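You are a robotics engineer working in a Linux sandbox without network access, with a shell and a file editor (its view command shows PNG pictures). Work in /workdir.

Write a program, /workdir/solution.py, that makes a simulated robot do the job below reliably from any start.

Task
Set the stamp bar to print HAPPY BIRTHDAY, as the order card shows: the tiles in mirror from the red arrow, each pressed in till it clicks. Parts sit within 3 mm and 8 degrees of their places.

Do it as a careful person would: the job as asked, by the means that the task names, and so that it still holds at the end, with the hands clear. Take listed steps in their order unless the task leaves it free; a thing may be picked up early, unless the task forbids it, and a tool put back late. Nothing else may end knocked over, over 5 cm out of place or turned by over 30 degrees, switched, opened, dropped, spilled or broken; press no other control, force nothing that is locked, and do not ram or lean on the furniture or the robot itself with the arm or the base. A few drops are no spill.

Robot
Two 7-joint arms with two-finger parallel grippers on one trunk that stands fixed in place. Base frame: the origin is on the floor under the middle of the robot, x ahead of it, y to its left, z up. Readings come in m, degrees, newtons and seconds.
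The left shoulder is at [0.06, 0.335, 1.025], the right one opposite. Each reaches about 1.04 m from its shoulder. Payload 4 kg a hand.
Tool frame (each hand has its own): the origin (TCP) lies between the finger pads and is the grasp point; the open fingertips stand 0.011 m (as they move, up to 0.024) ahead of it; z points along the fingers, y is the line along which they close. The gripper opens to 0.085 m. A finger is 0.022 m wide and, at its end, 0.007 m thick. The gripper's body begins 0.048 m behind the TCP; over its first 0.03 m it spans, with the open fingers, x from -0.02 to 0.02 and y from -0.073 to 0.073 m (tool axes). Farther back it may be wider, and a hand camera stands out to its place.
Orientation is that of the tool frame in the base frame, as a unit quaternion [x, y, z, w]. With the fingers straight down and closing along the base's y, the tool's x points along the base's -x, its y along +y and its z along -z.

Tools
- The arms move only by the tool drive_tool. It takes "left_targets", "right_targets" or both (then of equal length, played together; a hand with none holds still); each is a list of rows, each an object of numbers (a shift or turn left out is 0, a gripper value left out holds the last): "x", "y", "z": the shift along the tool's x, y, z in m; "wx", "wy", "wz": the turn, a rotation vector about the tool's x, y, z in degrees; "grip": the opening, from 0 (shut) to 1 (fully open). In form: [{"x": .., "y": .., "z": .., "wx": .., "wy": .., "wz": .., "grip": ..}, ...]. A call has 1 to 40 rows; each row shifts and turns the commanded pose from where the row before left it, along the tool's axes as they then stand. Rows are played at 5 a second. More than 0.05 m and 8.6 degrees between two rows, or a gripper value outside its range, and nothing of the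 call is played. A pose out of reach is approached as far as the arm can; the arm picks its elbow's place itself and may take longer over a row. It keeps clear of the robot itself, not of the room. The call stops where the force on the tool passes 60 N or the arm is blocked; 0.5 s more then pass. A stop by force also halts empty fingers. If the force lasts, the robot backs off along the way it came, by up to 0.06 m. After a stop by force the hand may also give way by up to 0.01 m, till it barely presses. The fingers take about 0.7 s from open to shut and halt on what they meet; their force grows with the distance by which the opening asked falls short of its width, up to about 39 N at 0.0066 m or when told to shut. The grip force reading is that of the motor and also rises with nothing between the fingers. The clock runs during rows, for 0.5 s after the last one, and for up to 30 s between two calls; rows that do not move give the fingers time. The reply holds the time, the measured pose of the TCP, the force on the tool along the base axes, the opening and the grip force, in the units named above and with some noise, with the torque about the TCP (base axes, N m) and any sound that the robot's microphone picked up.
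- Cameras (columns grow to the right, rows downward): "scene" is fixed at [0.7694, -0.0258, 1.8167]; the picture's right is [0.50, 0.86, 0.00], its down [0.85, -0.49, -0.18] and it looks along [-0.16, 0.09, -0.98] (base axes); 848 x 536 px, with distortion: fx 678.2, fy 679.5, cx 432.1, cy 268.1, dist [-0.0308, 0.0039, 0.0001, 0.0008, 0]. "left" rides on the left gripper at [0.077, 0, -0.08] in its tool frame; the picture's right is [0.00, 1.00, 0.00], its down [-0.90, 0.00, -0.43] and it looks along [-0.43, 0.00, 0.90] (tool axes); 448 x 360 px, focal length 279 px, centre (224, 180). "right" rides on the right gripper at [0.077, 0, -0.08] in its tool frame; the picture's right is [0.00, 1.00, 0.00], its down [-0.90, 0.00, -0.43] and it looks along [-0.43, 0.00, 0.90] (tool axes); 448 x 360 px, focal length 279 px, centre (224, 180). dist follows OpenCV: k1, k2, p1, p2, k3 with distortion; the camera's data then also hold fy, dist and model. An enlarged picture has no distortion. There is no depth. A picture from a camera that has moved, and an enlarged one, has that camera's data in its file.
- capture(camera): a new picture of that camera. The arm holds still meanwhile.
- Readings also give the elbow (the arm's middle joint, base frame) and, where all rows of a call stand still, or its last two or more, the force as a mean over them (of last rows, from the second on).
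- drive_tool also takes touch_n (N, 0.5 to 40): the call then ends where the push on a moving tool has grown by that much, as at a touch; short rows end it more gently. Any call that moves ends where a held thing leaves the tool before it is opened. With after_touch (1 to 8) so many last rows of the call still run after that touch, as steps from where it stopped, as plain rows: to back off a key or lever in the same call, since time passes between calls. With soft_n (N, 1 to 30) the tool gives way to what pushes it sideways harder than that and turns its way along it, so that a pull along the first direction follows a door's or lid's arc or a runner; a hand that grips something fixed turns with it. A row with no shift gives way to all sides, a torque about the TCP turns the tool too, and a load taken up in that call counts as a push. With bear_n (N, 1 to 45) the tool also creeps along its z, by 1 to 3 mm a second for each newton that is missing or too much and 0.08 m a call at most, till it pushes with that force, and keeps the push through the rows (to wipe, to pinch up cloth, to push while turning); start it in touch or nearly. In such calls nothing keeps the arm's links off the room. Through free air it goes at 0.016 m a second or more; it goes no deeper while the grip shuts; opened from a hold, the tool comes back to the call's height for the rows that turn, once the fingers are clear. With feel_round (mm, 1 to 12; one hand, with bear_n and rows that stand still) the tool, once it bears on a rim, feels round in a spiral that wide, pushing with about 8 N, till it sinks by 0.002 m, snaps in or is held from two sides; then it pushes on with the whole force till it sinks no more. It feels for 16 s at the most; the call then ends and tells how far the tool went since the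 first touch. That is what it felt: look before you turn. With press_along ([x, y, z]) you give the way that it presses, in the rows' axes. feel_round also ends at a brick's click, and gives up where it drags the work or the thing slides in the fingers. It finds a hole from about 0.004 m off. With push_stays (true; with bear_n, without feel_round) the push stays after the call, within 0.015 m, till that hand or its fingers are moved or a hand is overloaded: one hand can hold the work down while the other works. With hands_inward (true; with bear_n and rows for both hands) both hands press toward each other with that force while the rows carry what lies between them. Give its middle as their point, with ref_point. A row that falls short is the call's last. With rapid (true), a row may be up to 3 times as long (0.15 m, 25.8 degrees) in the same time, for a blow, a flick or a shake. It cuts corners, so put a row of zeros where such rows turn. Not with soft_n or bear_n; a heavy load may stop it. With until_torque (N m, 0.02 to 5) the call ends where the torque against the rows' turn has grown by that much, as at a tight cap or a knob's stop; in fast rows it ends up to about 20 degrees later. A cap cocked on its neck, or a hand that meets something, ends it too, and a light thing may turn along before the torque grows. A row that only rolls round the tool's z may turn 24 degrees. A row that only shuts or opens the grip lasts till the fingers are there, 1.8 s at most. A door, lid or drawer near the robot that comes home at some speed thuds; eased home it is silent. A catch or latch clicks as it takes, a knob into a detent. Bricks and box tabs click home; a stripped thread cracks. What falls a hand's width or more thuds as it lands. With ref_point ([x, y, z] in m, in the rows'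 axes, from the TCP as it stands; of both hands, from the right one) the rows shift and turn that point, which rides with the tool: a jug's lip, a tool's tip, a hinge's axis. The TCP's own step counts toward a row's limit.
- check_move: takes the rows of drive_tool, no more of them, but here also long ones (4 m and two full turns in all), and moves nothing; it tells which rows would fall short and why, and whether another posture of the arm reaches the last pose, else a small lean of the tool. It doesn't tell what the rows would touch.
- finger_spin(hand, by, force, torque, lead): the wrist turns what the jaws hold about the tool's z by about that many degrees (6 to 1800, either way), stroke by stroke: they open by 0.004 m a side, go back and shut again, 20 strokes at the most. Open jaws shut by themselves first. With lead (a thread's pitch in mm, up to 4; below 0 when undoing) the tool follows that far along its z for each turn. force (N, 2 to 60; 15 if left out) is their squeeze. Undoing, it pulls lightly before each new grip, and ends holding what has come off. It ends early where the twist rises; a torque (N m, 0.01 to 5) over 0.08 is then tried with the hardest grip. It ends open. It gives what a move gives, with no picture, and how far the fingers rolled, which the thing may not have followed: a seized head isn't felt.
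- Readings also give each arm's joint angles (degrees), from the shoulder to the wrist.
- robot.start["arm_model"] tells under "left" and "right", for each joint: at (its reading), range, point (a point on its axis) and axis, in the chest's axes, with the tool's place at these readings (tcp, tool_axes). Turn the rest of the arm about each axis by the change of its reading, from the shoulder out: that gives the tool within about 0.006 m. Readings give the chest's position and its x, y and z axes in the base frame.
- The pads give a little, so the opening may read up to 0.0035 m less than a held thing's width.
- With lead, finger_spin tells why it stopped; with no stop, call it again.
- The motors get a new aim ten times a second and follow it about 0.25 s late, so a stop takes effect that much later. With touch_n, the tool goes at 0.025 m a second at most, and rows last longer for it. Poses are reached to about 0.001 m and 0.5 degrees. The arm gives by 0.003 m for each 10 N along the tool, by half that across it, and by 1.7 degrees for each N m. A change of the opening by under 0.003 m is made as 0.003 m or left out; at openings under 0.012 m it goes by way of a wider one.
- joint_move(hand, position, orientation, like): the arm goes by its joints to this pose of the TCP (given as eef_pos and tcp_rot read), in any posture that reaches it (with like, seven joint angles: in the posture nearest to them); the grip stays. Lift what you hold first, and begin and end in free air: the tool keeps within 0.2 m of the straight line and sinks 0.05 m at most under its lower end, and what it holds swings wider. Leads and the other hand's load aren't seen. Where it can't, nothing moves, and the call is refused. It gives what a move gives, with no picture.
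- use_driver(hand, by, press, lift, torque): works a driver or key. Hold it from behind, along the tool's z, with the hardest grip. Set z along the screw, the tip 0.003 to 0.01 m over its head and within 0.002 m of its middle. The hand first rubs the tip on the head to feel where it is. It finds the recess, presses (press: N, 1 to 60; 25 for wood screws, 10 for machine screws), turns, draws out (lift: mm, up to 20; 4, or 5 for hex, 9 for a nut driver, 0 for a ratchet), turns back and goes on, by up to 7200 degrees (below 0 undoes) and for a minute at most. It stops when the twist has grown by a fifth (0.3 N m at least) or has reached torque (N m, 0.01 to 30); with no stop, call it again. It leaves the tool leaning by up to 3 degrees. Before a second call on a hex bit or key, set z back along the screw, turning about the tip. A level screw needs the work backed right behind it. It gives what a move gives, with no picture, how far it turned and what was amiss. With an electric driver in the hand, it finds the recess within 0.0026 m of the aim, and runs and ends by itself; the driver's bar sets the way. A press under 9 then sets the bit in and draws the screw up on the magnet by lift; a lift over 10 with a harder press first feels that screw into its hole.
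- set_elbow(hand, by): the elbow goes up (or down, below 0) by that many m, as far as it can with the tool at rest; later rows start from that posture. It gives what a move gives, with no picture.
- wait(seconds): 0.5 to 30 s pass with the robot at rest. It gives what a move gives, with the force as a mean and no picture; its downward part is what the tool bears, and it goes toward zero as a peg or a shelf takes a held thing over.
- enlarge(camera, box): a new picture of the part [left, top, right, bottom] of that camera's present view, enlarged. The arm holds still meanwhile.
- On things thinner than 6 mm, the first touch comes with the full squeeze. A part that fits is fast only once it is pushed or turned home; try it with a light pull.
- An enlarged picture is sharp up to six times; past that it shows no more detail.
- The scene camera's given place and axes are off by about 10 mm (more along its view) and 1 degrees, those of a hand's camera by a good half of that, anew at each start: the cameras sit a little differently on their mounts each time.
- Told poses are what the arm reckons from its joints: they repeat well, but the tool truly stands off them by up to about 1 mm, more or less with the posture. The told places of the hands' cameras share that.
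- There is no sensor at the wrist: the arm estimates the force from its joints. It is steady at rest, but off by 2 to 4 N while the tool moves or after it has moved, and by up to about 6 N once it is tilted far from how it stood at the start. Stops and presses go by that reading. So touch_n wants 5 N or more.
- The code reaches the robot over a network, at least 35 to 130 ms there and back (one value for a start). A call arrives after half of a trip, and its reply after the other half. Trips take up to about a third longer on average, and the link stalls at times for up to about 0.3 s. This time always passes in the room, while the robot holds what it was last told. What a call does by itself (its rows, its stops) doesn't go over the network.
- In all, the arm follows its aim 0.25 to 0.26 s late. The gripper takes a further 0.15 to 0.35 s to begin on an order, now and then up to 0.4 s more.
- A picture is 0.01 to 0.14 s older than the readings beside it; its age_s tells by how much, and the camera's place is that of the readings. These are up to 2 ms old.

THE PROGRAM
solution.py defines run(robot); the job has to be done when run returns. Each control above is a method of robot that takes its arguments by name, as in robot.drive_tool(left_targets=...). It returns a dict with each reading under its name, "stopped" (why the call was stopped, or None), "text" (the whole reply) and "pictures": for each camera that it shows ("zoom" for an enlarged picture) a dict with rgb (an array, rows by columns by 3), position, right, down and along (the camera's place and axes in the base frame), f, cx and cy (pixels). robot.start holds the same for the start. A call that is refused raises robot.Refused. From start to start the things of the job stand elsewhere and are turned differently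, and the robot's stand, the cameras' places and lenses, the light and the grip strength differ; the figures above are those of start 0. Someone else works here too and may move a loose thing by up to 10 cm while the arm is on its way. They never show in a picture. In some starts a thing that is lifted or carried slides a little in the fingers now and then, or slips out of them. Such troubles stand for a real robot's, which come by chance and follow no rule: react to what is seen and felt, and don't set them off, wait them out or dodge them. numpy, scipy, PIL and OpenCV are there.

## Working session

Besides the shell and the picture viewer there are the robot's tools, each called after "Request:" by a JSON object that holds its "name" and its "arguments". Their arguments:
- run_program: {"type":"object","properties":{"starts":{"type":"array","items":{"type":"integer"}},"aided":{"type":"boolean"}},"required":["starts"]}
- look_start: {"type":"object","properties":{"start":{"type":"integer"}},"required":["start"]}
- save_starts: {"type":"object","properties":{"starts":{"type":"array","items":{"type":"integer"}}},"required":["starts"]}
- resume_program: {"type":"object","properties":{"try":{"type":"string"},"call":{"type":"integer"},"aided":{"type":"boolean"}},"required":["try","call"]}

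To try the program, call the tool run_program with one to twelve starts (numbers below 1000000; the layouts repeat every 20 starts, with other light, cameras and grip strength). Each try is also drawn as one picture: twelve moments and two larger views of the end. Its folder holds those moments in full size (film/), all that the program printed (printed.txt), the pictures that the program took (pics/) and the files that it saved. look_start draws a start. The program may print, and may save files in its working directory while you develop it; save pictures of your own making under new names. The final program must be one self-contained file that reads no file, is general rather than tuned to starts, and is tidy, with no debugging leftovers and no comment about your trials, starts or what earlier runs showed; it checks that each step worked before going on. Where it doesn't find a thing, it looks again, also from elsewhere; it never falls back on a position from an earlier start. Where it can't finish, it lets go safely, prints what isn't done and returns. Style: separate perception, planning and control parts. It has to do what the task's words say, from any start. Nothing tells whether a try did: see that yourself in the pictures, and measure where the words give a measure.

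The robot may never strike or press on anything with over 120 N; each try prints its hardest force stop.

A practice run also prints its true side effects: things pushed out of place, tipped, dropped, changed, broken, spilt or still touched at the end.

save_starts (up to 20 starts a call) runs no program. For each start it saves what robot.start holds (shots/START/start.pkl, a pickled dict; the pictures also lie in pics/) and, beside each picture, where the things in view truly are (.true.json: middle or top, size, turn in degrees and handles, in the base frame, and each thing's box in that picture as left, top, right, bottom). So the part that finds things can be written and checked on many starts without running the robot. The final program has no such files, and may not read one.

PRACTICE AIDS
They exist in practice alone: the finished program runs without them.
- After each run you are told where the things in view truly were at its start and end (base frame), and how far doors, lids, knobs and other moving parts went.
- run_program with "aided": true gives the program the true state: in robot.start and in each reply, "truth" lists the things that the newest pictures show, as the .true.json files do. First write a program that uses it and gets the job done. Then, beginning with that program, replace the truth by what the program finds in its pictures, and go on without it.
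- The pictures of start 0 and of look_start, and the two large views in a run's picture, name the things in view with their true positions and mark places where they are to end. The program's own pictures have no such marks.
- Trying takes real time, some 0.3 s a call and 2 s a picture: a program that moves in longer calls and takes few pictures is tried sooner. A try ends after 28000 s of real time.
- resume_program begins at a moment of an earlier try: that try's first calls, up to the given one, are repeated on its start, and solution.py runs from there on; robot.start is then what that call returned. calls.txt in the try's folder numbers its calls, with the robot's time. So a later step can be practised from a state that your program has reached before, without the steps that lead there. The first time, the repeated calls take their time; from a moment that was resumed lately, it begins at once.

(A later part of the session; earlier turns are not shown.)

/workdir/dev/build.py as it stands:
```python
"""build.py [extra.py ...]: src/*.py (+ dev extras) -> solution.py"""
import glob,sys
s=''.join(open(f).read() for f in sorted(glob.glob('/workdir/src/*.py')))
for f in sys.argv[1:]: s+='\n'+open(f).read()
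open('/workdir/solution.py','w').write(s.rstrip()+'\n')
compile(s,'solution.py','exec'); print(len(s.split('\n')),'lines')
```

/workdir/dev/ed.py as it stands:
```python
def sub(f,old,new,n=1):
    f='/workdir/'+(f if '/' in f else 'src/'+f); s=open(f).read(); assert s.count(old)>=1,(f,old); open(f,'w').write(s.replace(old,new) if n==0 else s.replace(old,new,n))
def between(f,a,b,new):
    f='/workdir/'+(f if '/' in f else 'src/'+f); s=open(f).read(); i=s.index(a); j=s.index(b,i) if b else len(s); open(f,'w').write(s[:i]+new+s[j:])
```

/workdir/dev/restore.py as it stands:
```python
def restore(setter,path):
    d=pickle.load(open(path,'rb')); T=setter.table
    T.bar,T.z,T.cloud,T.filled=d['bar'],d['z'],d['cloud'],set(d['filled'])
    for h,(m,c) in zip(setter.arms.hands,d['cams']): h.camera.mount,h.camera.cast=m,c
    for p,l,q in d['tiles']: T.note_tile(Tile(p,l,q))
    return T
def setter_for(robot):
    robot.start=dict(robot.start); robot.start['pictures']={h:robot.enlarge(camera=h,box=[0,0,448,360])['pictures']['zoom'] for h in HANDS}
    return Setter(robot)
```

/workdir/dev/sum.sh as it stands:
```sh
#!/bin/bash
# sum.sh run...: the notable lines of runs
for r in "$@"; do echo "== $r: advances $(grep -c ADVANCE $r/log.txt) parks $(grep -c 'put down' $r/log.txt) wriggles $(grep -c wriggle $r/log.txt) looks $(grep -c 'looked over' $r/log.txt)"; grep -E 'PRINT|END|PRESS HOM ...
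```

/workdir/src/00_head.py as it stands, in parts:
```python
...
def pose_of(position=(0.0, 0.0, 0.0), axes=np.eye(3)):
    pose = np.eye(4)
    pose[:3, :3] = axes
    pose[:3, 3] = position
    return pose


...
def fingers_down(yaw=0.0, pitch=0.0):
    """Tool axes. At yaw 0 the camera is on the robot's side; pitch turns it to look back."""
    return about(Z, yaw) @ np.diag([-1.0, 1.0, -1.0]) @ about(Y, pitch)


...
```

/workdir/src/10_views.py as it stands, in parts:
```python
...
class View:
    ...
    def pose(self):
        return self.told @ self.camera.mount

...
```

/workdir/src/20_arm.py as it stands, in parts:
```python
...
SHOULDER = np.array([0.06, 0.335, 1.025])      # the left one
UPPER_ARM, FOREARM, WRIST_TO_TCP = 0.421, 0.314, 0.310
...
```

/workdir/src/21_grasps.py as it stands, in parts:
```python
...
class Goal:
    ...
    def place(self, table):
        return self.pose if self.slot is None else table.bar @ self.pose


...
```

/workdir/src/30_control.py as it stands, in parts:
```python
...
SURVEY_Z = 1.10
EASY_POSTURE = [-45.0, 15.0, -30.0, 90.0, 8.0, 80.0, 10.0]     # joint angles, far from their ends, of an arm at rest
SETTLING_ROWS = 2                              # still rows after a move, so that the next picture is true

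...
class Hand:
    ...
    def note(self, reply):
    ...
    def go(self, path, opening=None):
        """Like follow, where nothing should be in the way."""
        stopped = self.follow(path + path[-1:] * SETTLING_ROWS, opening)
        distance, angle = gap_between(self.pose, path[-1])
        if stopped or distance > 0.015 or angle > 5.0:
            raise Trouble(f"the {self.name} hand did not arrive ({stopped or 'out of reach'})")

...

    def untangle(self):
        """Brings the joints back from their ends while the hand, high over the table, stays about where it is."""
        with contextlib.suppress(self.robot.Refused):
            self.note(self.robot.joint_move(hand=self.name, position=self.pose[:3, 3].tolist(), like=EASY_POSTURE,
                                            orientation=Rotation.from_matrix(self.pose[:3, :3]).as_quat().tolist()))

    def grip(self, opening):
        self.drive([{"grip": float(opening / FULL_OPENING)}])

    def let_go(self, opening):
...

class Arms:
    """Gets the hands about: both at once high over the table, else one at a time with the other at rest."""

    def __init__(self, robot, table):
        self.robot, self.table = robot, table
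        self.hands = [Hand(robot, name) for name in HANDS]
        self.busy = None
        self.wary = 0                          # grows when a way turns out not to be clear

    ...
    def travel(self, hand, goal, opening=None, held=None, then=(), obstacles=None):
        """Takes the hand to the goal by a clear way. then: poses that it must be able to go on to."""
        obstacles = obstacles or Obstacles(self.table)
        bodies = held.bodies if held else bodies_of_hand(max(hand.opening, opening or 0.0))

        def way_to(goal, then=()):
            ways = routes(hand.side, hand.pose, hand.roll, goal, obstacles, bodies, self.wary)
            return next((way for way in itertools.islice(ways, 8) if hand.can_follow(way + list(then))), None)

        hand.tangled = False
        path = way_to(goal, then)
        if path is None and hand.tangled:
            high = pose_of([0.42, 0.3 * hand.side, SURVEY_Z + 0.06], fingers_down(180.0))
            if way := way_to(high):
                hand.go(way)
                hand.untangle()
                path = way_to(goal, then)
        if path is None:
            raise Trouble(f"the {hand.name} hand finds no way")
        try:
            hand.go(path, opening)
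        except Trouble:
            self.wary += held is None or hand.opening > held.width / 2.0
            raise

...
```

Request:
{"name": "resume_program", "arguments": {"try": "runs/011_start4", "call": 378}}

```text
start 4: the program ran to its end; ended at 450 s after 11 calls; force stops 0; side effects: ms glyph is still touched; picture: runs/015_start4/film.png
truly, at the start (base frame, m): stamp bar middle [0.434, -0.07, 0.771], turned -123.0 degrees; stamp tile middle [0.45, 0.118, 0.771], turned 139.0 degrees; stamp tile middle [0.581, 0.347, 0.771], turned -123.0 degrees; stamp tile middle [0.44, -0.491, 0.771], turned -7.0 degrees; stamp tile middle [0.487, -0.501, 0.771], turned 103.0 degrees; stamp tile middle [0.34, -0.47, 0.771], turned -161.0 degrees; stamp tile middle [0.388, -0.479, 0.771], turned 172.0 degrees; stamp tile middle [0.473, 0.355, 0.771], turned 133.0 degrees; stamp tile middle [0.339, 0.181, 0.771], turned -149.0 degrees; stamp tile middle [0.539, -0.258, 0.771], turned 134.0 degrees; stamp tile middle [0.541, -0.455, 0.771], turned 114.0 degrees; stamp tile middle [0.375, 0.357, 0.771], turned -158.0 degrees; stamp tile middle [0.333, 0.251, 0.771], turned 10.0 degrees; stamp tile middle [0.57, 0.289, 0.771], turned 128.0 degrees; stamp tile middle [0.606, -0.342, 0.771], turned 111.0 degrees; spray bottle trigger middle [0.678, -0.408, 0.985], turned to -0.0 degrees (shut 0.0, open 20.0)
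truly, at the end (base frame, m): stamp bar middle [0.436, -0.072, 0.771], turned -122.0 degrees; stamp tile middle [0.36, -0.19, 0.785], turned -123.0 degrees; stamp tile middle [0.372, -0.172, 0.785], turned -122.0 degrees; stamp tile middle [0.395, -0.135, 0.785], turned -123.0 degrees; stamp tile middle [0.384, -0.154, 0.785], turned -122.0 degrees; stamp tile middle [0.34, -0.47, 0.771], turned -161.0 degrees; stamp tile middle [0.418, -0.099, 0.785], turned -122.0 degrees; stamp tile middle [0.43, -0.081, 0.785], turned -122.0 degrees; stamp tile middle [0.442, -0.063, 0.785], turned -122.0 degrees; stamp tile middle [0.453, -0.044, 0.785], turned -122.0 degrees; stamp tile middle [0.465, -0.026, 0.785], turned -122.0 degrees; stamp tile middle [0.452, -0.001, 0.977], turned -180.0 degrees; stamp tile middle [0.333, 0.251, 0.771], turned 10.0 degrees; stamp tile middle [0.57, 0.289, 0.771], turned 128.0 degrees; stamp tile middle [0.407, -0.117, 0.785], turned -122.0 degrees; order card middle [0.399, -0.072, 0.761], turned -90.0 degrees
truly, parts that move: spray bottle trigger turns from 0 (shut) to 20 (open) degrees: -0 at the start, -0 to -0 on the way, -0 at the end
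```

```bash
cd /workdir; cut -c1-300 runs/015_start4/log.txt
```

```text
[434] elbow 0.2 [78.2, -5.8, 73.5, 91.5, 5.5, 90.3, -4.8] [0.062, 0.3679, 1.444] [0.374, 0.3345, 1.1359]
[435] elbow 0.2 [78.3, -5.8, 73.6, 91.5, 5.5, 90.3, -4.8] [0.062, 0.3679, 1.444] [0.3739, 0.3346, 1.1359]
[439] OK [0.374, 0.335, 1.136] [0, 0, 0, 90, 0, 90, 0] [23.0, -0.8, 23.9, 90.7, 0.3, 90.0, 0.8] [0.3737, 0.335, 1.1362] [0.0589, 0.3369, 1.4459]
[441] OK [0.374, 0.335, 1.136] [60, 0, 60, 90, 0, 90, 0] [55.8, -2.5, 55.2, 91.4, 2.0, 90.0, -0.8] [0.3737, 0.3351, 1.1363] [0.0591, 0.3449, 1.4452]
[444] OK [0.374, 0.335, 1.136] [0, 0, 0, 90, 0, 90, 0] [13.6, -0.5, 14.7, 90.5, 0.1, 89.9, 0.9] [0.3739, 0.3351, 1.1358] [0.059, 0.336, 1.4461]
[447] OK [0.374, 0.335, 1.136] [-20, 0, -20, 90, 0, 90, 0] [13.6, -0.5, 14.7, 90.5, 0.2, 89.9, 0.9] [0.3738, 0.3352, 1.1358] [0.059, 0.336, 1.4461]
[450] [39.8, 29.5, -0.8, 75.5, 0.4, 74.9, -40.7]
[450] END real 23 cpu 1
```

```bash
cd /workdir/dev; cat > e.py <<'E'
exec(open('/workdir/dev/ed.py').read())
between('30_control.py','EASY_POSTURE =','SETTLING_ROWS','''SQUARE_POSTURE = [0.0, 0.0, 0.0, 90.0, 0.0, 90.0, 0.0]         # joint angles: upper arm upright, forearm level
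''')
between('30_control.py','    def untangle','    def grip(','''    def untangle(self):
        """Turns the shoulder back from the end of its range. At the square pose that leaves the hand in place."""
        orientation = Rotation.from_matrix(self.pose[:3, :3]).as_quat().tolist()
        with contextlib.suppress(self.robot.Refused):
            self.note(self.robot.set_elbow(hand=self.name, by=0.2))
            self.note(self.robot.joint_move(hand=self.name, position=self.pose[:3, 3].tolist(),
                                            orientation=orientation, like=SQUARE_POSTURE))

''')
sub('30_control.py','''        if path is None and hand.tangled:
            high = pose_of([0.42, 0.3 * hand.side, SURVEY_Z + 0.06], fingers_down(180.0))
            if way := way_to(high):
                hand.go(way)
                hand.untangle()
                path = way_to(goal, then)
''','''        if path is None and hand.tangled and (way := way_to(square_pose(hand.side))):
            hand.go(way)
            hand.untangle()
            path = way_to(goal, then)
''')
sub('30_control.py','''class Arms:''','''def square_pose(side):
    return pose_of(SHOULDER * [1.0, side, 1.0] + [FOREARM, 0.0, UPPER_ARM - WRIST_TO_TCP], fingers_down(180.0))


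class Arms:''')
E
python e.py; cd ..
python dev/build.py dev/rec.py dev/x4.py; rm -f dev/calib.pkl; df -h . | tail -1
```

```text
2539 lines
/dev/vda        252G  2.7G   79G   4% /
```

Request:
{"name": "run_program", "arguments": {"starts": [11,12,13,14,15,16], "aided": true}}

```text
start 11: the program ran to its end; ended at 640 s after 532 calls; force stops 0; side effects: none; picture: runs/016_start11/film.png
truly, at the start (base frame, m): stamp bar middle [0.485, -0.118, 0.769], turned -87.0 degrees; stamp tile middle [0.341, 0.164, 0.771], turned -34.0 degrees; stamp tile middle [0.559, 0.285, 0.771], turned -32.0 degrees; stamp tile middle [0.354, -0.406, 0.773], turned -92.0 degrees; stamp tile middle [0.353, -0.194, 0.772], turned 75.0 degrees; stamp tile middle [0.366, -0.518, 0.771], turned 120.0 degrees; stamp tile middle [0.566, -0.227, 0.771], turned -18.0 degrees; stamp tile middle [0.338, -0.126, 0.771], turned -136.0 degrees; stamp tile middle [0.525, 0.359, 0.771], turned 0.0 degrees; stamp tile middle [0.407, -0.268, 0.773], turned -92.0 degrees; stamp tile middle [0.578, -0.357, 0.771], turned 140.0 degrees; stamp tile middle [0.381, 0.342, 0.771], turned 172.0 degrees; stamp tile middle [0.398, 0.293, 0.771], turned 157.0 degrees; stamp tile middle [0.618, -0.006, 0.771], turned 108.0 degrees; stamp tile middle [0.372, -0.06, 0.773], turned -169.0 degrees; stamp tile middle [0.45, -0.457, 0.777], turned -90.0 degrees
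truly, at the end (base frame, m): stamp bar middle [0.487, -0.119, 0.769], turned -87.0 degrees; stamp tile middle [0.493, -0.26, 0.783], turned 93.0 degrees; stamp tile middle [0.492, -0.238, 0.783], turned -87.0 degrees; stamp tile middle [0.49, -0.195, 0.783], turned -87.0 degrees; stamp tile middle [0.491, -0.217, 0.783], turned -87.0 degrees; stamp tile middle [0.48, 0.021, 0.783], turned -87.0 degrees; stamp tile middle [0.488, -0.152, 0.783], turned -87.0 degrees; stamp tile middle [0.487, -0.13, 0.783], turned -87.0 degrees; stamp tile middle [0.486, -0.109, 0.783], turned -87.0 degrees; stamp tile middle [0.485, -0.087, 0.783], turned -87.0 degrees; stamp tile middle [0.484, -0.065, 0.783], turned -87.0 degrees; stamp tile middle [0.483, -0.044, 0.783], turned 93.0 degrees; stamp tile middle [0.482, -0.022, 0.783], turned -87.0 degrees; stamp tile middle [0.481, -0.001, 0.783], turned -87.0 degrees; stamp tile middle [0.489, -0.173, 0.783], turned -87.0 degrees; stamp tile middle [0.45, -0.457, 0.777], turned -90.0 degrees
truly, parts that move: turntable plate turns from 0 (shut) to 360 (open) degrees: -0 at the start, -0 to -0 on the way, -0 at the end; spray bottle trigger turns from 0 (shut) to 20 (open) degrees: -0 at the start, -0 to -0 on the way, -0 at the end
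The bar is set: every tile has been pressed home.

start 12: the program ran to its end; ended at 645 s after 548 calls; force stops 0; side effects: none; picture: runs/016_start12/film.png
truly, at the start (base frame, m): stamp bar middle [0.674, -0.037, 0.769], turned -94.0 degrees; stamp tile middle [0.723, 0.26, 0.771], turned -176.0 degrees; stamp tile middle [0.512, 0.37, 0.771], turned 143.0 degrees; stamp tile middle [0.818, -0.264, 0.771], turned -90.0 degrees; stamp tile middle [0.486, -0.252, 0.771], turned -162.0 degrees; stamp tile middle [0.574, -0.21, 0.771], turned -100.0 degrees; stamp tile middle [0.646, -0.441, 0.771], turned -67.0 degrees; stamp tile middle [0.489, -0.01, 0.771], turned -85.0 degrees; stamp tile middle [0.596, 0.408, 0.771], turned -164.0 degrees; stamp tile middle [0.504, -0.182, 0.772], turned -68.0 degrees; stamp tile middle [0.557, 0.004, 0.773], turned 22.0 degrees; stamp tile middle [0.521, 0.161, 0.772], turned -107.0 degrees; stamp tile middle [0.608, 0.071, 0.771], turned 86.0 degrees; stamp tile middle [0.581, 0.13, 0.773], turned -170.0 degrees; stamp tile middle [0.59, -0.116, 0.772], turned -111.0 degrees; stamp tile middle [0.6, -0.357, 0.777], turned -90.0 degrees
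truly, at the end (base frame, m): stamp bar middle [0.677, -0.036, 0.769], turned -93.0 degrees; stamp tile middle [0.681, 0.04, 0.783], turned -93.0 degrees; stamp tile middle [0.684, 0.083, 0.783], turned -93.0 degrees; stamp tile middle [0.672, -0.111, 0.783], turned -93.0 degrees; stamp tile middle [0.671, -0.133, 0.783], turned -94.0 degrees; stamp tile middle [0.674, -0.09, 0.783], turned -94.0 degrees; stamp tile middle [0.675, -0.068, 0.783], turned -93.0 degrees; stamp tile middle [0.676, -0.047, 0.783], turned -94.0 degrees; stamp tile middle [0.677, -0.025, 0.783], turned 87.0 degrees; stamp tile middle [0.679, -0.004, 0.783], turned -93.0 degrees; stamp tile middle [0.68, 0.018, 0.783], turned -93.0 degrees; stamp tile middle [0.668, -0.176, 0.783], turned 87.0 degrees; stamp tile middle [0.683, 0.061, 0.783], turned -94.0 degrees; stamp tile middle [0.67, -0.154, 0.783], turned -94.0 degrees; stamp tile middle [0.685, 0.104, 0.783], turned -93.0 degrees; stamp tile middle [0.6, -0.357, 0.777], turned -90.0 degrees
truly, parts that move: spray bottle trigger turns from 0 (shut) to 20 (open) degrees: -0 at the start, -0 to -0 on the way, -0 at the end
The bar is set: every tile has been pressed home.

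start 13: the program ran to its end; ended at 639 s after 515 calls; force stops 0; side effects: none; picture: runs/016_start13/film.png
truly, at the start (base frame, m): stamp bar middle [0.621, 0.089, 0.769], turned -92.0 degrees; stamp tile middle [0.466, 0.212, 0.773], turned -93.0 degrees; stamp tile middle [0.694, 0.503, 0.771], turned 176.0 degrees; stamp tile middle [0.659, -0.119, 0.771], turned -164.0 degrees; stamp tile middle [0.668, -0.27, 0.771], turned 14.0 degrees; stamp tile middle [0.513, -0.029, 0.773], turned -96.0 degrees; stamp tile middle [0.453, -0.075, 0.772], turned 28.0 degrees; stamp tile middle [0.554, 0.185, 0.771], turned 124.0 degrees; stamp tile middle [0.457, 0.48, 0.771], turned -101.0 degrees; stamp tile middle [0.552, 0.095, 0.77], turned -4.0 degrees; stamp tile middle [0.539, -0.32, 0.771], turned 78.0 degrees; stamp tile middle [0.524, 0.245, 0.773], turned -64.0 degrees; stamp tile middle [0.667, 0.299, 0.771], turned 6.0 degrees; stamp tile middle [0.492, 0.131, 0.773], turned 97.0 degrees; stamp tile middle [0.723, -0.185, 0.771], turned 12.0 degrees; letter holder middle [0.55, -0.205, 0.765], turned -90.0 degrees
truly, at the end (base frame, m): stamp bar middle [0.622, 0.089, 0.769], turned -92.0 degrees; stamp tile middle [0.625, 0.165, 0.783], turned 88.0 degrees; stamp tile middle [0.626, 0.208, 0.783], turned -92.0 degrees; stamp tile middle [0.619, -0.008, 0.783], turned -92.0 degrees; stamp tile middle [0.62, 0.014, 0.783], turned -92.0 degrees; stamp tile middle [0.621, 0.035, 0.783], turned -92.0 degrees; stamp tile middle [0.621, 0.057, 0.783], turned -92.0 degrees; stamp tile middle [0.622, 0.078, 0.783], turned -92.0 degrees; stamp tile middle [0.623, 0.1, 0.783], turned -92.0 degrees; stamp tile middle [0.623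, 0.121, 0.783], turned -92.0 degrees; stamp tile middle [0.624, 0.143, 0.783], turned -92.0 degrees; stamp tile middle [0.618, -0.051, 0.783], turned -92.0 degrees; stamp tile middle [0.625, 0.186, 0.783], turned -92.0 degrees; stamp tile middle [0.618, -0.03, 0.783], turned -92.0 degrees; stamp tile middle [0.627, 0.229, 0.783], turned -92.0 degrees; stamp tile middle [0.492, 0.313, 0.777], turned -90.0 degrees
truly, parts that move: spray bottle trigger turns from 0 (shut) to 20 (open) degrees: -0 at the start, -0 to -0 on the way, -0 at the end; turntable plate turns from 0 (shut) to 360 (open) degrees: -0 at the start, -0 to -0 on the way, -0 at the end
The bar is set: every tile has been pressed home.

start 14: the program ran to its end; ended at 673 s after 538 calls; force stops 0; side effects: none; picture: runs/016_start14/film.png
truly, at the start (base frame, m): stamp bar middle [0.622, -0.038, 0.769], turned -92.0 degrees; stamp tile middle [0.511, 0.029, 0.773], turned -81.0 degrees; stamp tile middle [0.505, 0.4, 0.771], turned 158.0 degrees; stamp tile middle [0.518, -0.173, 0.771], turned -95.0 degrees; stamp tile middle [0.498, -0.428, 0.771], turned -74.0 degrees; stamp tile middle [0.477, -0.138, 0.773], turned -119.0 degrees; stamp tile middle [0.676, -0.316, 0.771], turned 39.0 degrees; stamp tile middle [0.547, -0.07, 0.771], turned -61.0 degrees; stamp tile middle [0.669, 0.258, 0.771], turned -78.0 degrees; stamp tile middle [0.468, -0.034, 0.773], turned 40.0 degrees; stamp tile middle [0.562, -0.444, 0.771], turned 137.0 degrees; stamp tile middle [0.556, 0.371, 0.771], turned -93.0 degrees; stamp tile middle [0.541, 0.102, 0.773], turned -49.0 degrees; stamp tile middle [0.752, 0.095, 0.771], turned -73.0 degrees; stamp tile middle [0.435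, -0.276, 0.77], turned -21.0 degrees; order card middle [0.501, -0.003, 0.761], turned -99.0 degrees
truly, at the end (base frame, m): stamp bar middle [0.622, -0.037, 0.769], turned -92.0 degrees; stamp tile middle [0.617, -0.177, 0.783], turned 88.0 degrees; stamp tile middle [0.618, -0.156, 0.783], turned -92.0 degrees; stamp tile middle [0.618, -0.134, 0.783], turned -92.0 degrees; stamp tile middle [0.619, -0.113, 0.783], turned -92.0 degrees; stamp tile middle [0.62, -0.091, 0.783], turned -92.0 degrees; stamp tile middle [0.621, -0.07, 0.783], turned -92.0 degrees; stamp tile middle [0.621, -0.048, 0.783], turned -92.0 degrees; stamp tile middle [0.622, -0.026, 0.783], turned -92.0 degrees; stamp tile middle [0.623, -0.005, 0.783], turned -92.0 degrees; stamp tile middle [0.623, 0.017, 0.783], turned -92.0 degrees; stamp tile middle [0.624, 0.038, 0.783], turned -92.0 degrees; stamp tile middle [0.625, 0.06, 0.783], turned -92.0 degrees; stamp tile middle [0.625, 0.082, 0.783], turned -92.0 degrees; stamp tile middle [0.626, 0.103, 0.783], turned -92.0 degrees; stamp tile middle [0.55, -0.357, 0.777], turned -90.0 degrees
truly, parts that move: spray bottle trigger turns from 0 (shut) to 20 (open) degrees: -0 at the start, -0 to -0 on the way, -0 at the end
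The bar is set: every tile has been pressed home.

start 15: the program ran to its end; ended at 1296 s after 1059 calls; force stops 0; side effects: none; picture: runs/016_start15/film.png
truly, at the start (base frame, m): stamp bar middle [0.509, 0.079, 0.769], turned -88.0 degrees; stamp tile middle [0.358, 0.157, 0.771], turned -83.0 degrees; stamp tile middle [0.592, 0.432, 0.771], turned 1.0 degrees; stamp tile middle [0.414, -0.341, 0.771], turned -132.0 degrees; stamp tile middle [0.462, -0.342, 0.771], turned -97.0 degrees; stamp tile middle [0.356, -0.082, 0.771], turned 25.0 degrees; stamp tile middle [0.353, -0.33, 0.771], turned 83.0 degrees; stamp tile middle [0.417, 0.202, 0.773], turned -15.0 degrees; stamp tile middle [0.445, 0.5, 0.771], turned 155.0 degrees; stamp tile middle [0.379, 0.005, 0.773], turned -48.0 degrees; stamp tile middle [0.568, -0.045, 0.771], turned -6.0 degrees; stamp tile middle [0.36, 0.232, 0.773], turned -68.0 degrees; stamp tile middle [0.684, 0.181, 0.771], turned 19.0 degrees; stamp tile middle [0.498, 0.52, 0.771], turned 178.0 degrees; stamp tile middle [0.522, -0.32, 0.771], turned 31.0 degrees; order card middle [0.407, 0.074, 0.761], turned -88.0 degrees
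truly, at the end (base frame, m): stamp bar middle [0.508, 0.072, 0.769], turned -88.0 degrees; stamp tile middle [0.512, -0.068, 0.783], turned -88.0 degrees; stamp tile middle [0.504, 0.191, 0.783], turned -88.0 degrees; stamp tile middle [0.51, -0.004, 0.783], turned -88.0 degrees; stamp tile middle [0.511, -0.025, 0.785], turned -87.0 degrees; stamp tile middle [0.509, 0.018, 0.783], turned -88.0 degrees; stamp tile middle [0.509, 0.04, 0.783], turned -89.0 degrees; stamp tile middle [0.508, 0.061, 0.783], turned -88.0 degrees; stamp tile middle [0.507, 0.083, 0.783], turned 92.0 degrees; stamp tile middle [0.507, 0.104, 0.783], turned -88.0 degrees; stamp tile middle [0.506, 0.126, 0.783], turned -88.0 degrees; stamp tile middle [0.505, 0.148, 0.783], turned -88.0 degrees; stamp tile middle [0.504, 0.169, 0.783], turned -88.0 degrees; stamp tile middle [0.512, -0.047, 0.783], turned -88.0 degrees; stamp tile middle [0.503, 0.212, 0.783], turned -88.0 degrees; stamp tile middle [0.45, 0.365, 0.777], turned -90.0 degrees
truly, parts that move: spray bottle trigger turns from 0 (shut) to 20 (open) degrees: -0 at the start, -0 to -0 on the way, -0 at the end
slot 3 (P): the tile does not go into its slot
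slot 3 (P): the tile does not go into its slot
slot 4 (P): the fingers shut to 0.0 mm
slot 4 (P): the tile does not go into its slot
slot 4 (P): the tile does not go into its slot
slot 11 (H): the tile does not go into its slot
slot 11 (H): the tile does not go into its slot
slot 12 (D): the tile is not where it was
slot 14 (Y): the tile does not go into its slot
slot 14 (Y): the tile does not go into its slot
The bar is set: every tile has been pressed home.

start 16: the program ran to its end; ended at 1021 s after 928 calls; force stops 0; side effects: none; picture: runs/016_start16/film.png
truly, at the start (base frame, m): stamp bar middle [0.485, 0.046, 0.769], turned -86.0 degrees; stamp tile middle [0.574, 0.365, 0.771], turned 167.0 degrees; stamp tile middle [0.505, 0.435, 0.771], turned -12.0 degrees; stamp tile middle [0.406, -0.076, 0.773], turned -178.0 degrees; stamp tile middle [0.345, -0.373, 0.771], turned -117.0 degrees; stamp tile middle [0.56, -0.082, 0.771], turned 69.0 degrees; stamp tile middle [0.476, -0.241, 0.777], turned 91.0 degrees; stamp tile middle [0.401, 0.081, 0.773], turned -157.0 degrees; stamp tile middle [0.419, 0.206, 0.773], turned 162.0 degrees; stamp tile middle [0.575, -0.373, 0.771], turned -176.0 degrees; stamp tile middle [0.357, -0.166, 0.771], turned 155.0 degrees; stamp tile middle [0.496, 0.493, 0.771], turned -109.0 degrees; stamp tile middle [0.35, 0.192, 0.771], turned 112.0 degrees; stamp tile middle [0.34, 0.273, 0.771], turned 55.0 degrees; stamp tile middle [0.351, -0.259, 0.771], turned -113.0 degrees; spray bottle trigger middle [0.678, -0.308, 0.985], turned to -0.0 degrees (shut 0.0, open 20.0)
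truly, at the end (base frame, m): stamp bar middle [0.485, 0.045, 0.769], turned -86.0 degrees; stamp tile middle [0.479, 0.12, 0.783], turned 94.0 degrees; stamp tile middle [0.494, -0.074, 0.783], turned -86.0 degrees; stamp tile middle [0.492, -0.052, 0.783], turned -85.0 degrees; stamp tile middle [0.491, -0.031, 0.783], turned -86.0 degrees; stamp tile middle [0.474, 0.185, 0.783], turned -86.0 degrees; stamp tile middle [0.487, 0.012, 0.783], turned -86.0 degrees; stamp tile middle [0.486, 0.034, 0.783], turned -86.0 degrees; stamp tile middle [0.484, 0.055, 0.783], turned 94.0 degrees; stamp tile middle [0.482, 0.077, 0.783], turned -86.0 degrees; stamp tile middle [0.481, 0.099, 0.783], turned -86.0 degrees; stamp tile middle [0.496, -0.095, 0.783], turned 94.0 degrees; stamp tile middle [0.477, 0.142, 0.783], turned -86.0 degrees; stamp tile middle [0.476, 0.163, 0.783], turned -86.0 degrees; stamp tile middle [0.489, -0.009, 0.783], turned -86.0 degrees; stamp tile middle [0.45, 0.315, 0.777], turned -90.0 degrees
truly, parts that move: spray bottle trigger turns from 0 (shut) to 20 (open) degrees: -0 at the start, -0 to -0 on the way, -0 at the end; turntable plate turns from 0 (shut) to 360 (open) degrees: -0 at the start, -0 to -0 on the way, -0 at the end
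slot 6 (*): the tile has left the fingers
slot 6 (*): the tile is not where it was
slot 6 (*): the tile has left the fingers
The bar is set: every tile has been pressed home.
```

```bash
cd /workdir; N=3 dev/sum.sh runs/016_start1[1-6] | grep -E '==|END'; head -6 runs/016_start15/log.txt | cut -c1-140; awk '/ADVANCE 0/{f=1} /ADVANCE 4/{f=0} f' runs/016_start15/log.txt | sed 's/stopped in row/row/; s/ (left hand)//; s/ (right hand)//' | cut -c1-120 | head -150
```

```text
== runs/016_start11: advances 16 parks 1 wriggles 14 looks 0
[640] END real 899 cpu 109
== runs/016_start12: advances 19 parks 2 wriggles 15 looks 0
== runs/016_start13: advances 17 parks 3 wriggles 14 looks 0
[639] END real 875 cpu 100
== runs/016_start14: advances 17 parks 3 wriggles 14 looks 0
[673] END real 948 cpu 121
== runs/016_start15: advances 27 parks 18 wriggles 62 looks 2
== runs/016_start16: advances 20 parks 2 wriggles 14 looks 46
[88]   # 70 6.0 ['stopped in row 1 (left hand) touch']
[89]  calibrated left [0.5088 0.0795 0.7792] [-0.02  0.17]
[123]   # 89 6.0 ['stopped in row 1 (right hand) touch']
[124]  calibrated right [0.509  0.08   0.7775] [-0.01 -0.06]
[156] SURVEY call 129 real 235 cpu 52 bar [0.509  0.08   0.7775] -88 18 A:1.17[0.592 0.432 0.767]y1t1 A:1.19[0.498 0.519 0.771]y178t1 E:1.17
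[156]  mount [-4.1  3.4  2.9] [-0.37  0.15  0.72] [-0.0406  0.0537]
[156] ADVANCE 0 H call 129
[156]  plan H:1.16[0.361 0.232 0.772]y-69t8 side -1 cost 0.6 slot [ 0.   0.  14.5] p0 w27 tilt 8/0 cpu 0.3
[156]  plan H:1.17[0.358 0.157 0.77 ]y-82t1 side 1 cost 0.5 slot [ 0.   0.  14.5] p0 w27 tilt 1/0 cpu 0.1
[163]  examined H:1.15[0.359 0.157 0.771]y-82t1 call 135
[163]  plan H:1.15[0.359 0.157 0.771]y-82t1 side 1 cost 0.1 slot [ 0.   0.  14.5] p0 w27 tilt 1/0 cpu 0.1
[168]  picked [ 0.6 -0.  15. ] p0 w27 0.0267
[170]   in hand 142 [ 0.6  0.  15.1] p0 w0
[170]   bar 143 [ 0.6 -0.3  0.1]
[171]   in hand 145 [ 0.6  0.  15.1] p0 w0
[171]   bar 146 [-0.8 -0.1  0.1]
[176]   wriggle 147 [0.1 0.  2.3] clicks 0
[178]   # 148 40.0 ['heard: snap']
[178]   press 148 [0.4 0.  0.7] clicks 1
[180]   bar 151 [0.  0.1 0. ]
[180] ADVANCE 1 A call 151
[180]  plan A:1.17[0.592 0.432 0.767]y1t1 side 1 cost 15.8 slot [-7.1  0.  21.6] p-30 w27 tilt 29/30 cpu 6.7
[180]  plan A:1.19[0.498 0.519 0.771]y178t1 side 1 cost 1.4 slot [-3.6  0.  15. ] p-10 w27 tilt 9/10 cpu 0.1
[193]  examined A:1.16[0.498 0.519 0.771]y178t1 call 157
[193]  plan A:1.16[0.498 0.519 0.771]y178t1 side 1 cost 1.3 slot [-3.6  0.  15. ] p-10 w27 tilt 9/10 cpu 0.0
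[198]  picked [-3.5 -0.  14.5] p-10 w27 0.0267
[202]   in hand 164 [-3.5  0.  14.5] p-10 w0
[202]   bar 165 [1.3 0.2 0.2]
[203]   in hand 167 [-3.4  0.  14.5] p-10 w0
[203]   bar 168 [-0.2 -0.5  0.1]
[208]   wriggle 169 [-0.2  0.1  2.1] clicks 1
[210]   # 170 40.0 ['heard: snap']
[210]   press 170 [-0.3 -0.   0.8] clicks 2
[212]   bar 173 [0.1 0.1 0.1]
[212] ADVANCE 2 P call 173
[212]  plan P:1.18[ 0.416 -0.341  0.772]y-132t0 side -1 cost 0.8 slot [-2.5  0.  14.5] p0 w27 tilt 0/0 cpu 0.1
[212]  plan P:1.18[ 0.467 -0.339  0.774]y-97t1 side -1 cost 1.4 slot [-2.5  0.  14.5] p0 w27 tilt 1/0 cpu 0.1
[221]  examined P:1.15[ 0.414 -0.341  0.769]y-132t0 call 181
[221]  plan P:1.15[ 0.414 -0.341  0.769]y-132t0 side -1 cost 0.4 slot [-2.5  0.  14.5] p0 w27 tilt 0/0 cpu 0.1
[226]  picked [-2.8 -0.  14.6] p0 w27 0.0267
[229]   in hand 188 [-1.8  0.1  9.5] p-1 w0
[231]   in hand 191 [-1.7  0.2  9.4] p-1 w0
[231]   bar 192 [-1.   0.5 -0.1]
[232]   in hand 194 [-1.7  0.3  9.4] p-1 w0
[232]   bar 195 [-0.1 -0.1 -0.1]
[236]   wriggle 196 [-1.1  0.8  7.8] clicks 0
[238]   in hand 199 [-1.7  0.3  9.4] p-1 w0
[238]   bar 200 [ 0.3  0.1 -0.1]
[242]   wriggle 201 [-2.4  0.1  9.4] clicks 0
[244]   in hand 204 [-1.7  0.3  9.4] p-1 w0
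[244]   bar 205 [-0.2  0.1 -0. ]
[248]   wriggle 206 [-1.   0.5  7.5] clicks 0
[250]   in hand 209 [-1.7  0.3  9.4] p-1 w0
[250]   bar 210 [ 0.4 -0.3 -0. ]
[254]   wriggle 211 [-0.7  0.   7.7] clicks 0
[256]   in hand 214 [-1.7  0.3  9.4] p-1 w0
[256]   bar 215 [ 0.3  0.  -0. ]
[260]   wriggle 216 [-2.8  0.3 10.1] clicks 0
[262]   in hand 219 [-1.8  0.3  9.4] p-1 w0
[262]   bar 220 [ 0.   0.1 -0. ]
[264]   # 221 13.0 ['row 5 touch']
[264]   wriggle 221 [ 0.3  0.5 17.4] clicks 0
[265] PRINT slot 3 (P): the tile does not go into its slot call 222
[267]   in hand 225 [-1.8  0.2  9.4] p-1 w0
[270]   # 227 6.0 ['row 1 touch']
[271]  put down NOT DONE
[274]   in hand 231 [-1.8  0.2  9.3] p-1 w0
[276]   # 233 6.0 ['row 1 touch']
[279]  put down P:1.15[ 0.573 -0.132  0.774]y-180t0
[279] ADVANCE 2 P call 235
[279]  plan P:1.18[ 0.467 -0.339  0.774]y-97t1 side -1 cost 1.2 slot [ 2.5  0.  14.5] p0 w27 tilt 1/0 cpu 0.1
[279]  plan P:1.15[ 0.573 -0.132  0.774]y-180t0 side 1 cost 1.3 slot [ 2.5  0.  14.5] p0 w27 tilt 0/0 cpu 0.1
[286]  examined P:1.10[ 0.463 -0.341  0.769]y-97t1 call 241
[286]  plan P:1.10[ 0.463 -0.341  0.769]y-97t1 side -1 cost 0.7 slot [ 2.5  0.  14.5] p0 w27 tilt 1/0 cpu 0.1
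[291]  picked [ 1.9 -0.  14.3] p0 w27 0.0267
[294]   in hand 248 [ 3.3  0.1 10. ] p0 w0
[296]   in hand 251 [ 3.3  0.1 10. ] p0 w0
[296]   bar 252 [-0.8 -0.7  0. ]
[297]   in hand 254 [ 3.4  0.1 10. ] p0 w0
[297]   bar 255 [0.  0.2 0. ]
[301]   wriggle 256 [ 1.6 -0.3  8. ] clicks 0
[303]   in hand 259 [ 3.4  0.1 10. ] p0 w0
[303]   bar 260 [ 0.  -0.7  0. ]
[307]   wriggle 261 [0.9 0.4 7. ] clicks 0
[309]   in hand 264 [ 3.4  0.1 10. ] p0 w0
[309]   bar 265 [-0.3  0.1  0. ]
[313]   wriggle 266 [ 2.3 -0.2  8.2] clicks 0
[315]   in hand 269 [3.4 0.1 9.9] p1 w0
[315]   bar 270 [ 1.  -0.3  0. ]
[319]   wriggle 271 [1.8 0.4 7.7] clicks 0
[321]   in hand 274 [3.4 0.1 9.9] p1 w0
[321]   bar 275 [ 0.   0.2 -0. ]
[325]   wriggle 276 [ 0.5 -0.4  8.3] clicks 0
[327]   in hand 279 [3.5 0.2 9.8] p1 w0
[327]   bar 280 [-0.  0. -0.]
[331]   wriggle 281 [ 2.5 -0.2  8.6] clicks 0
[332] PRINT slot 3 (P): the tile does not go into its slot call 282
[336]   in hand 285 [3.5 0.2 9.8] p1 w0
[338]   # 287 6.0 ['row 1 touch']
[341]  put down P:1.10[0.572 0.012 0.774]y0t0
[341] ADVANCE 2 P call 289
[341]  plan P:1.15[ 0.573 -0.132  0.774]y-180t0 side 1 cost 1.3 slot [ 2.5  0.  14.5] p0 w27 tilt 0/0 cpu 0.1
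[341]  plan P:1.10[0.572 0.012 0.774]y0t0 side 1 cost 0.9 slot [ 2.5  0.  14.5] p0 w27 tilt 0/0 cpu 0.1
[350]  examined P:1.11[0.572 0.012 0.771]y0t1 call 297
[350]  plan P:1.11[0.572 0.012 0.771]y0t1 side 1 cost 0.3 slot [ 2.5  0.  14.5] p0 w27 tilt 1/0 cpu 0.1
[355]  picked [ 2.3 -0.  14. ] p-0 w27 0.0267
[359]   in hand 304 [ 2.  -0.  13.8] p-0 w0
[359]   bar 305 [3.  0.1 0.2]
[360]   in hand 307 [ 2.  -0.  13.8] p0 w0
[360]   bar 308 [0.2 0.1 0.1]
[364]   wriggle 309 [0.3 0.3 2.6] clicks 2
[367]   # 310 40.0 ['heard: snap']
[367]   press 310 [0.3 0.2 1.2] clicks 3
[369]   bar 313 [-0.3 -0.1  0.1]
[369] ADVANCE 3 P call 313
[369]  plan P:1.15[ 0.573 -0.132  0.774]y-180t0 side 1 cost 0.8 slot [ 2.5  0.  14.5] p0 w27 tilt 0/0 cpu 0.1
[374]  examined P:1.16[ 0.572 -0.133  0.771]y-180t1 call 319
[374]  plan P:1.16[ 0.572 -0.133  0.771]y-180t1 side 1 cost 0.5 slot [ 2.5  0.  14.5] p0 w27 tilt 1/0 cpu 0.1
[381] PRINT slot 4 (P): the fingers shut to 0.0 mm call 324
[393]  looked over [ 0.572 -0.133  0.771] (180, 160, 200) call 336 AEILHM*DTBRVYYP
[393] ADVANCE 3 P call 336
[393]  plan P:1.17[ 0.609 -0.204  0.769]y-179t1 side -1 cost 5.1 slot [ 2.   0.  15.4] p-20 w27 tilt 19/20 cpu 0.5
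[401]  examined P:1.12[ 0.611 -0.204  0.77 ]y-179t0 call 342
[401]  plan P:1.12[ 0.611 -0.204  0.77 ]y-179t0 side -1 cost 4.7 slot [ 2.   0.  15.4] p-20 w27 tilt 20/20 cpu 0.5
[406]  picked [ 2.2  0.  15.2] p-20 w27 0.0267
[415]   in hand 349 [ 2.2  0.2 15.1] p-20 w0
[415]   bar 350 [-1.9 -0.1  0.1]
[416]   in hand 352 [ 3.8  0.2 12.5] p-21 w0
[418]   in hand 355 [ 3.9  0.2 12.4] p-21 w0
[418]   bar 356 [-0.2  0.1  0. ]
[420]   in hand 358 [ 3.9  0.2 12.4] p-21 w0
[420]   bar 359 [ 0.3 -0.2  0. ]
[424]   wriggle 360 [ 3.4 -0.2  6.5] clicks 0
[425]   # 361  ['heard: pop']
[426]   in hand 363 [ 4.   0.2 12.3] p-21 w0
[426]   bar 364 [0.5 0.  0. ]
[430]   wriggle 365 [ 3.2 -0.1  5.4] clicks 0
[432]   in hand 368 [ 4.   0.2 12.3] p-21 w0
[432]   bar 369 [ 0.6 -0.2 -0.1]
[436]   wriggle 370 [4.  0.1 7.2] clicks 0
[438]   in hand 373 [ 4.   0.2 12.2] p-21 w0
[438]   bar 374 [0.1 0.1 0. ]
[442]   wriggle 375 [ 3.8 -0.7  6.9] clicks 0
[445]   in hand 378 [ 4.   0.2 12.2] p-21 w0
[445]   bar 379 [ 0.6 -0.2  0. ]
[450]   wriggle 380 [ 2.2 -0.5  6.2] clicks 0
[452]   in hand 383 [ 4.1  0.2 12.1] p-21 w0
[452]   bar 384 [-0.   0.2  0. ]
[454]   # 385 13.0 ['row 5 touch']
[454]   wriggle 385 [ 3.7  0.6 14.3] clicks 0
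[454] PRINT slot 4 (P): the tile does not go into its slot call 386
[458]   in hand 389 [ 4.1  0.2 12.1] p-21 w0
[460]   # 391 6.0 ['row 1 touch']
[463]  put down P:1.12[ 0.429 -0.337  0.772]y-60t0
[463] ADVANCE 3 P call 393
[463]  plan P:1.12[ 0.429 -0.337  0.772]y-60t0 side -1 cost 0.7 slot [-2.5  0.  14.5] p0 w27 tilt 0/0 cpu 0.1
```

```bash
cd /workdir; ls; ls runs | tail -20; wc -l src/*.py
```

```text
dev
pics
runs
shots
solution.py
src
start0
010_start3
010_start6
011_start10
011_start2
011_start3
011_start4
011_start5
011_start7
011_start8
011_start9
012_start4
013_start4
014_start4
015_start4
016_start11
016_start12
016_start13
016_start14
016_start15
016_start16
   166 src/00_head.py
   246 src/10_views.py
   172 src/11_bar.py
   475 src/12_tiles.py
    65 src/13_cloud.py
    94 src/14_table.py
   160 src/20_arm.py
   289 src/21_grasps.py
   237 src/30_control.py
   259 src/40_scout.py
   295 src/41_setter.py
  2458 total
```

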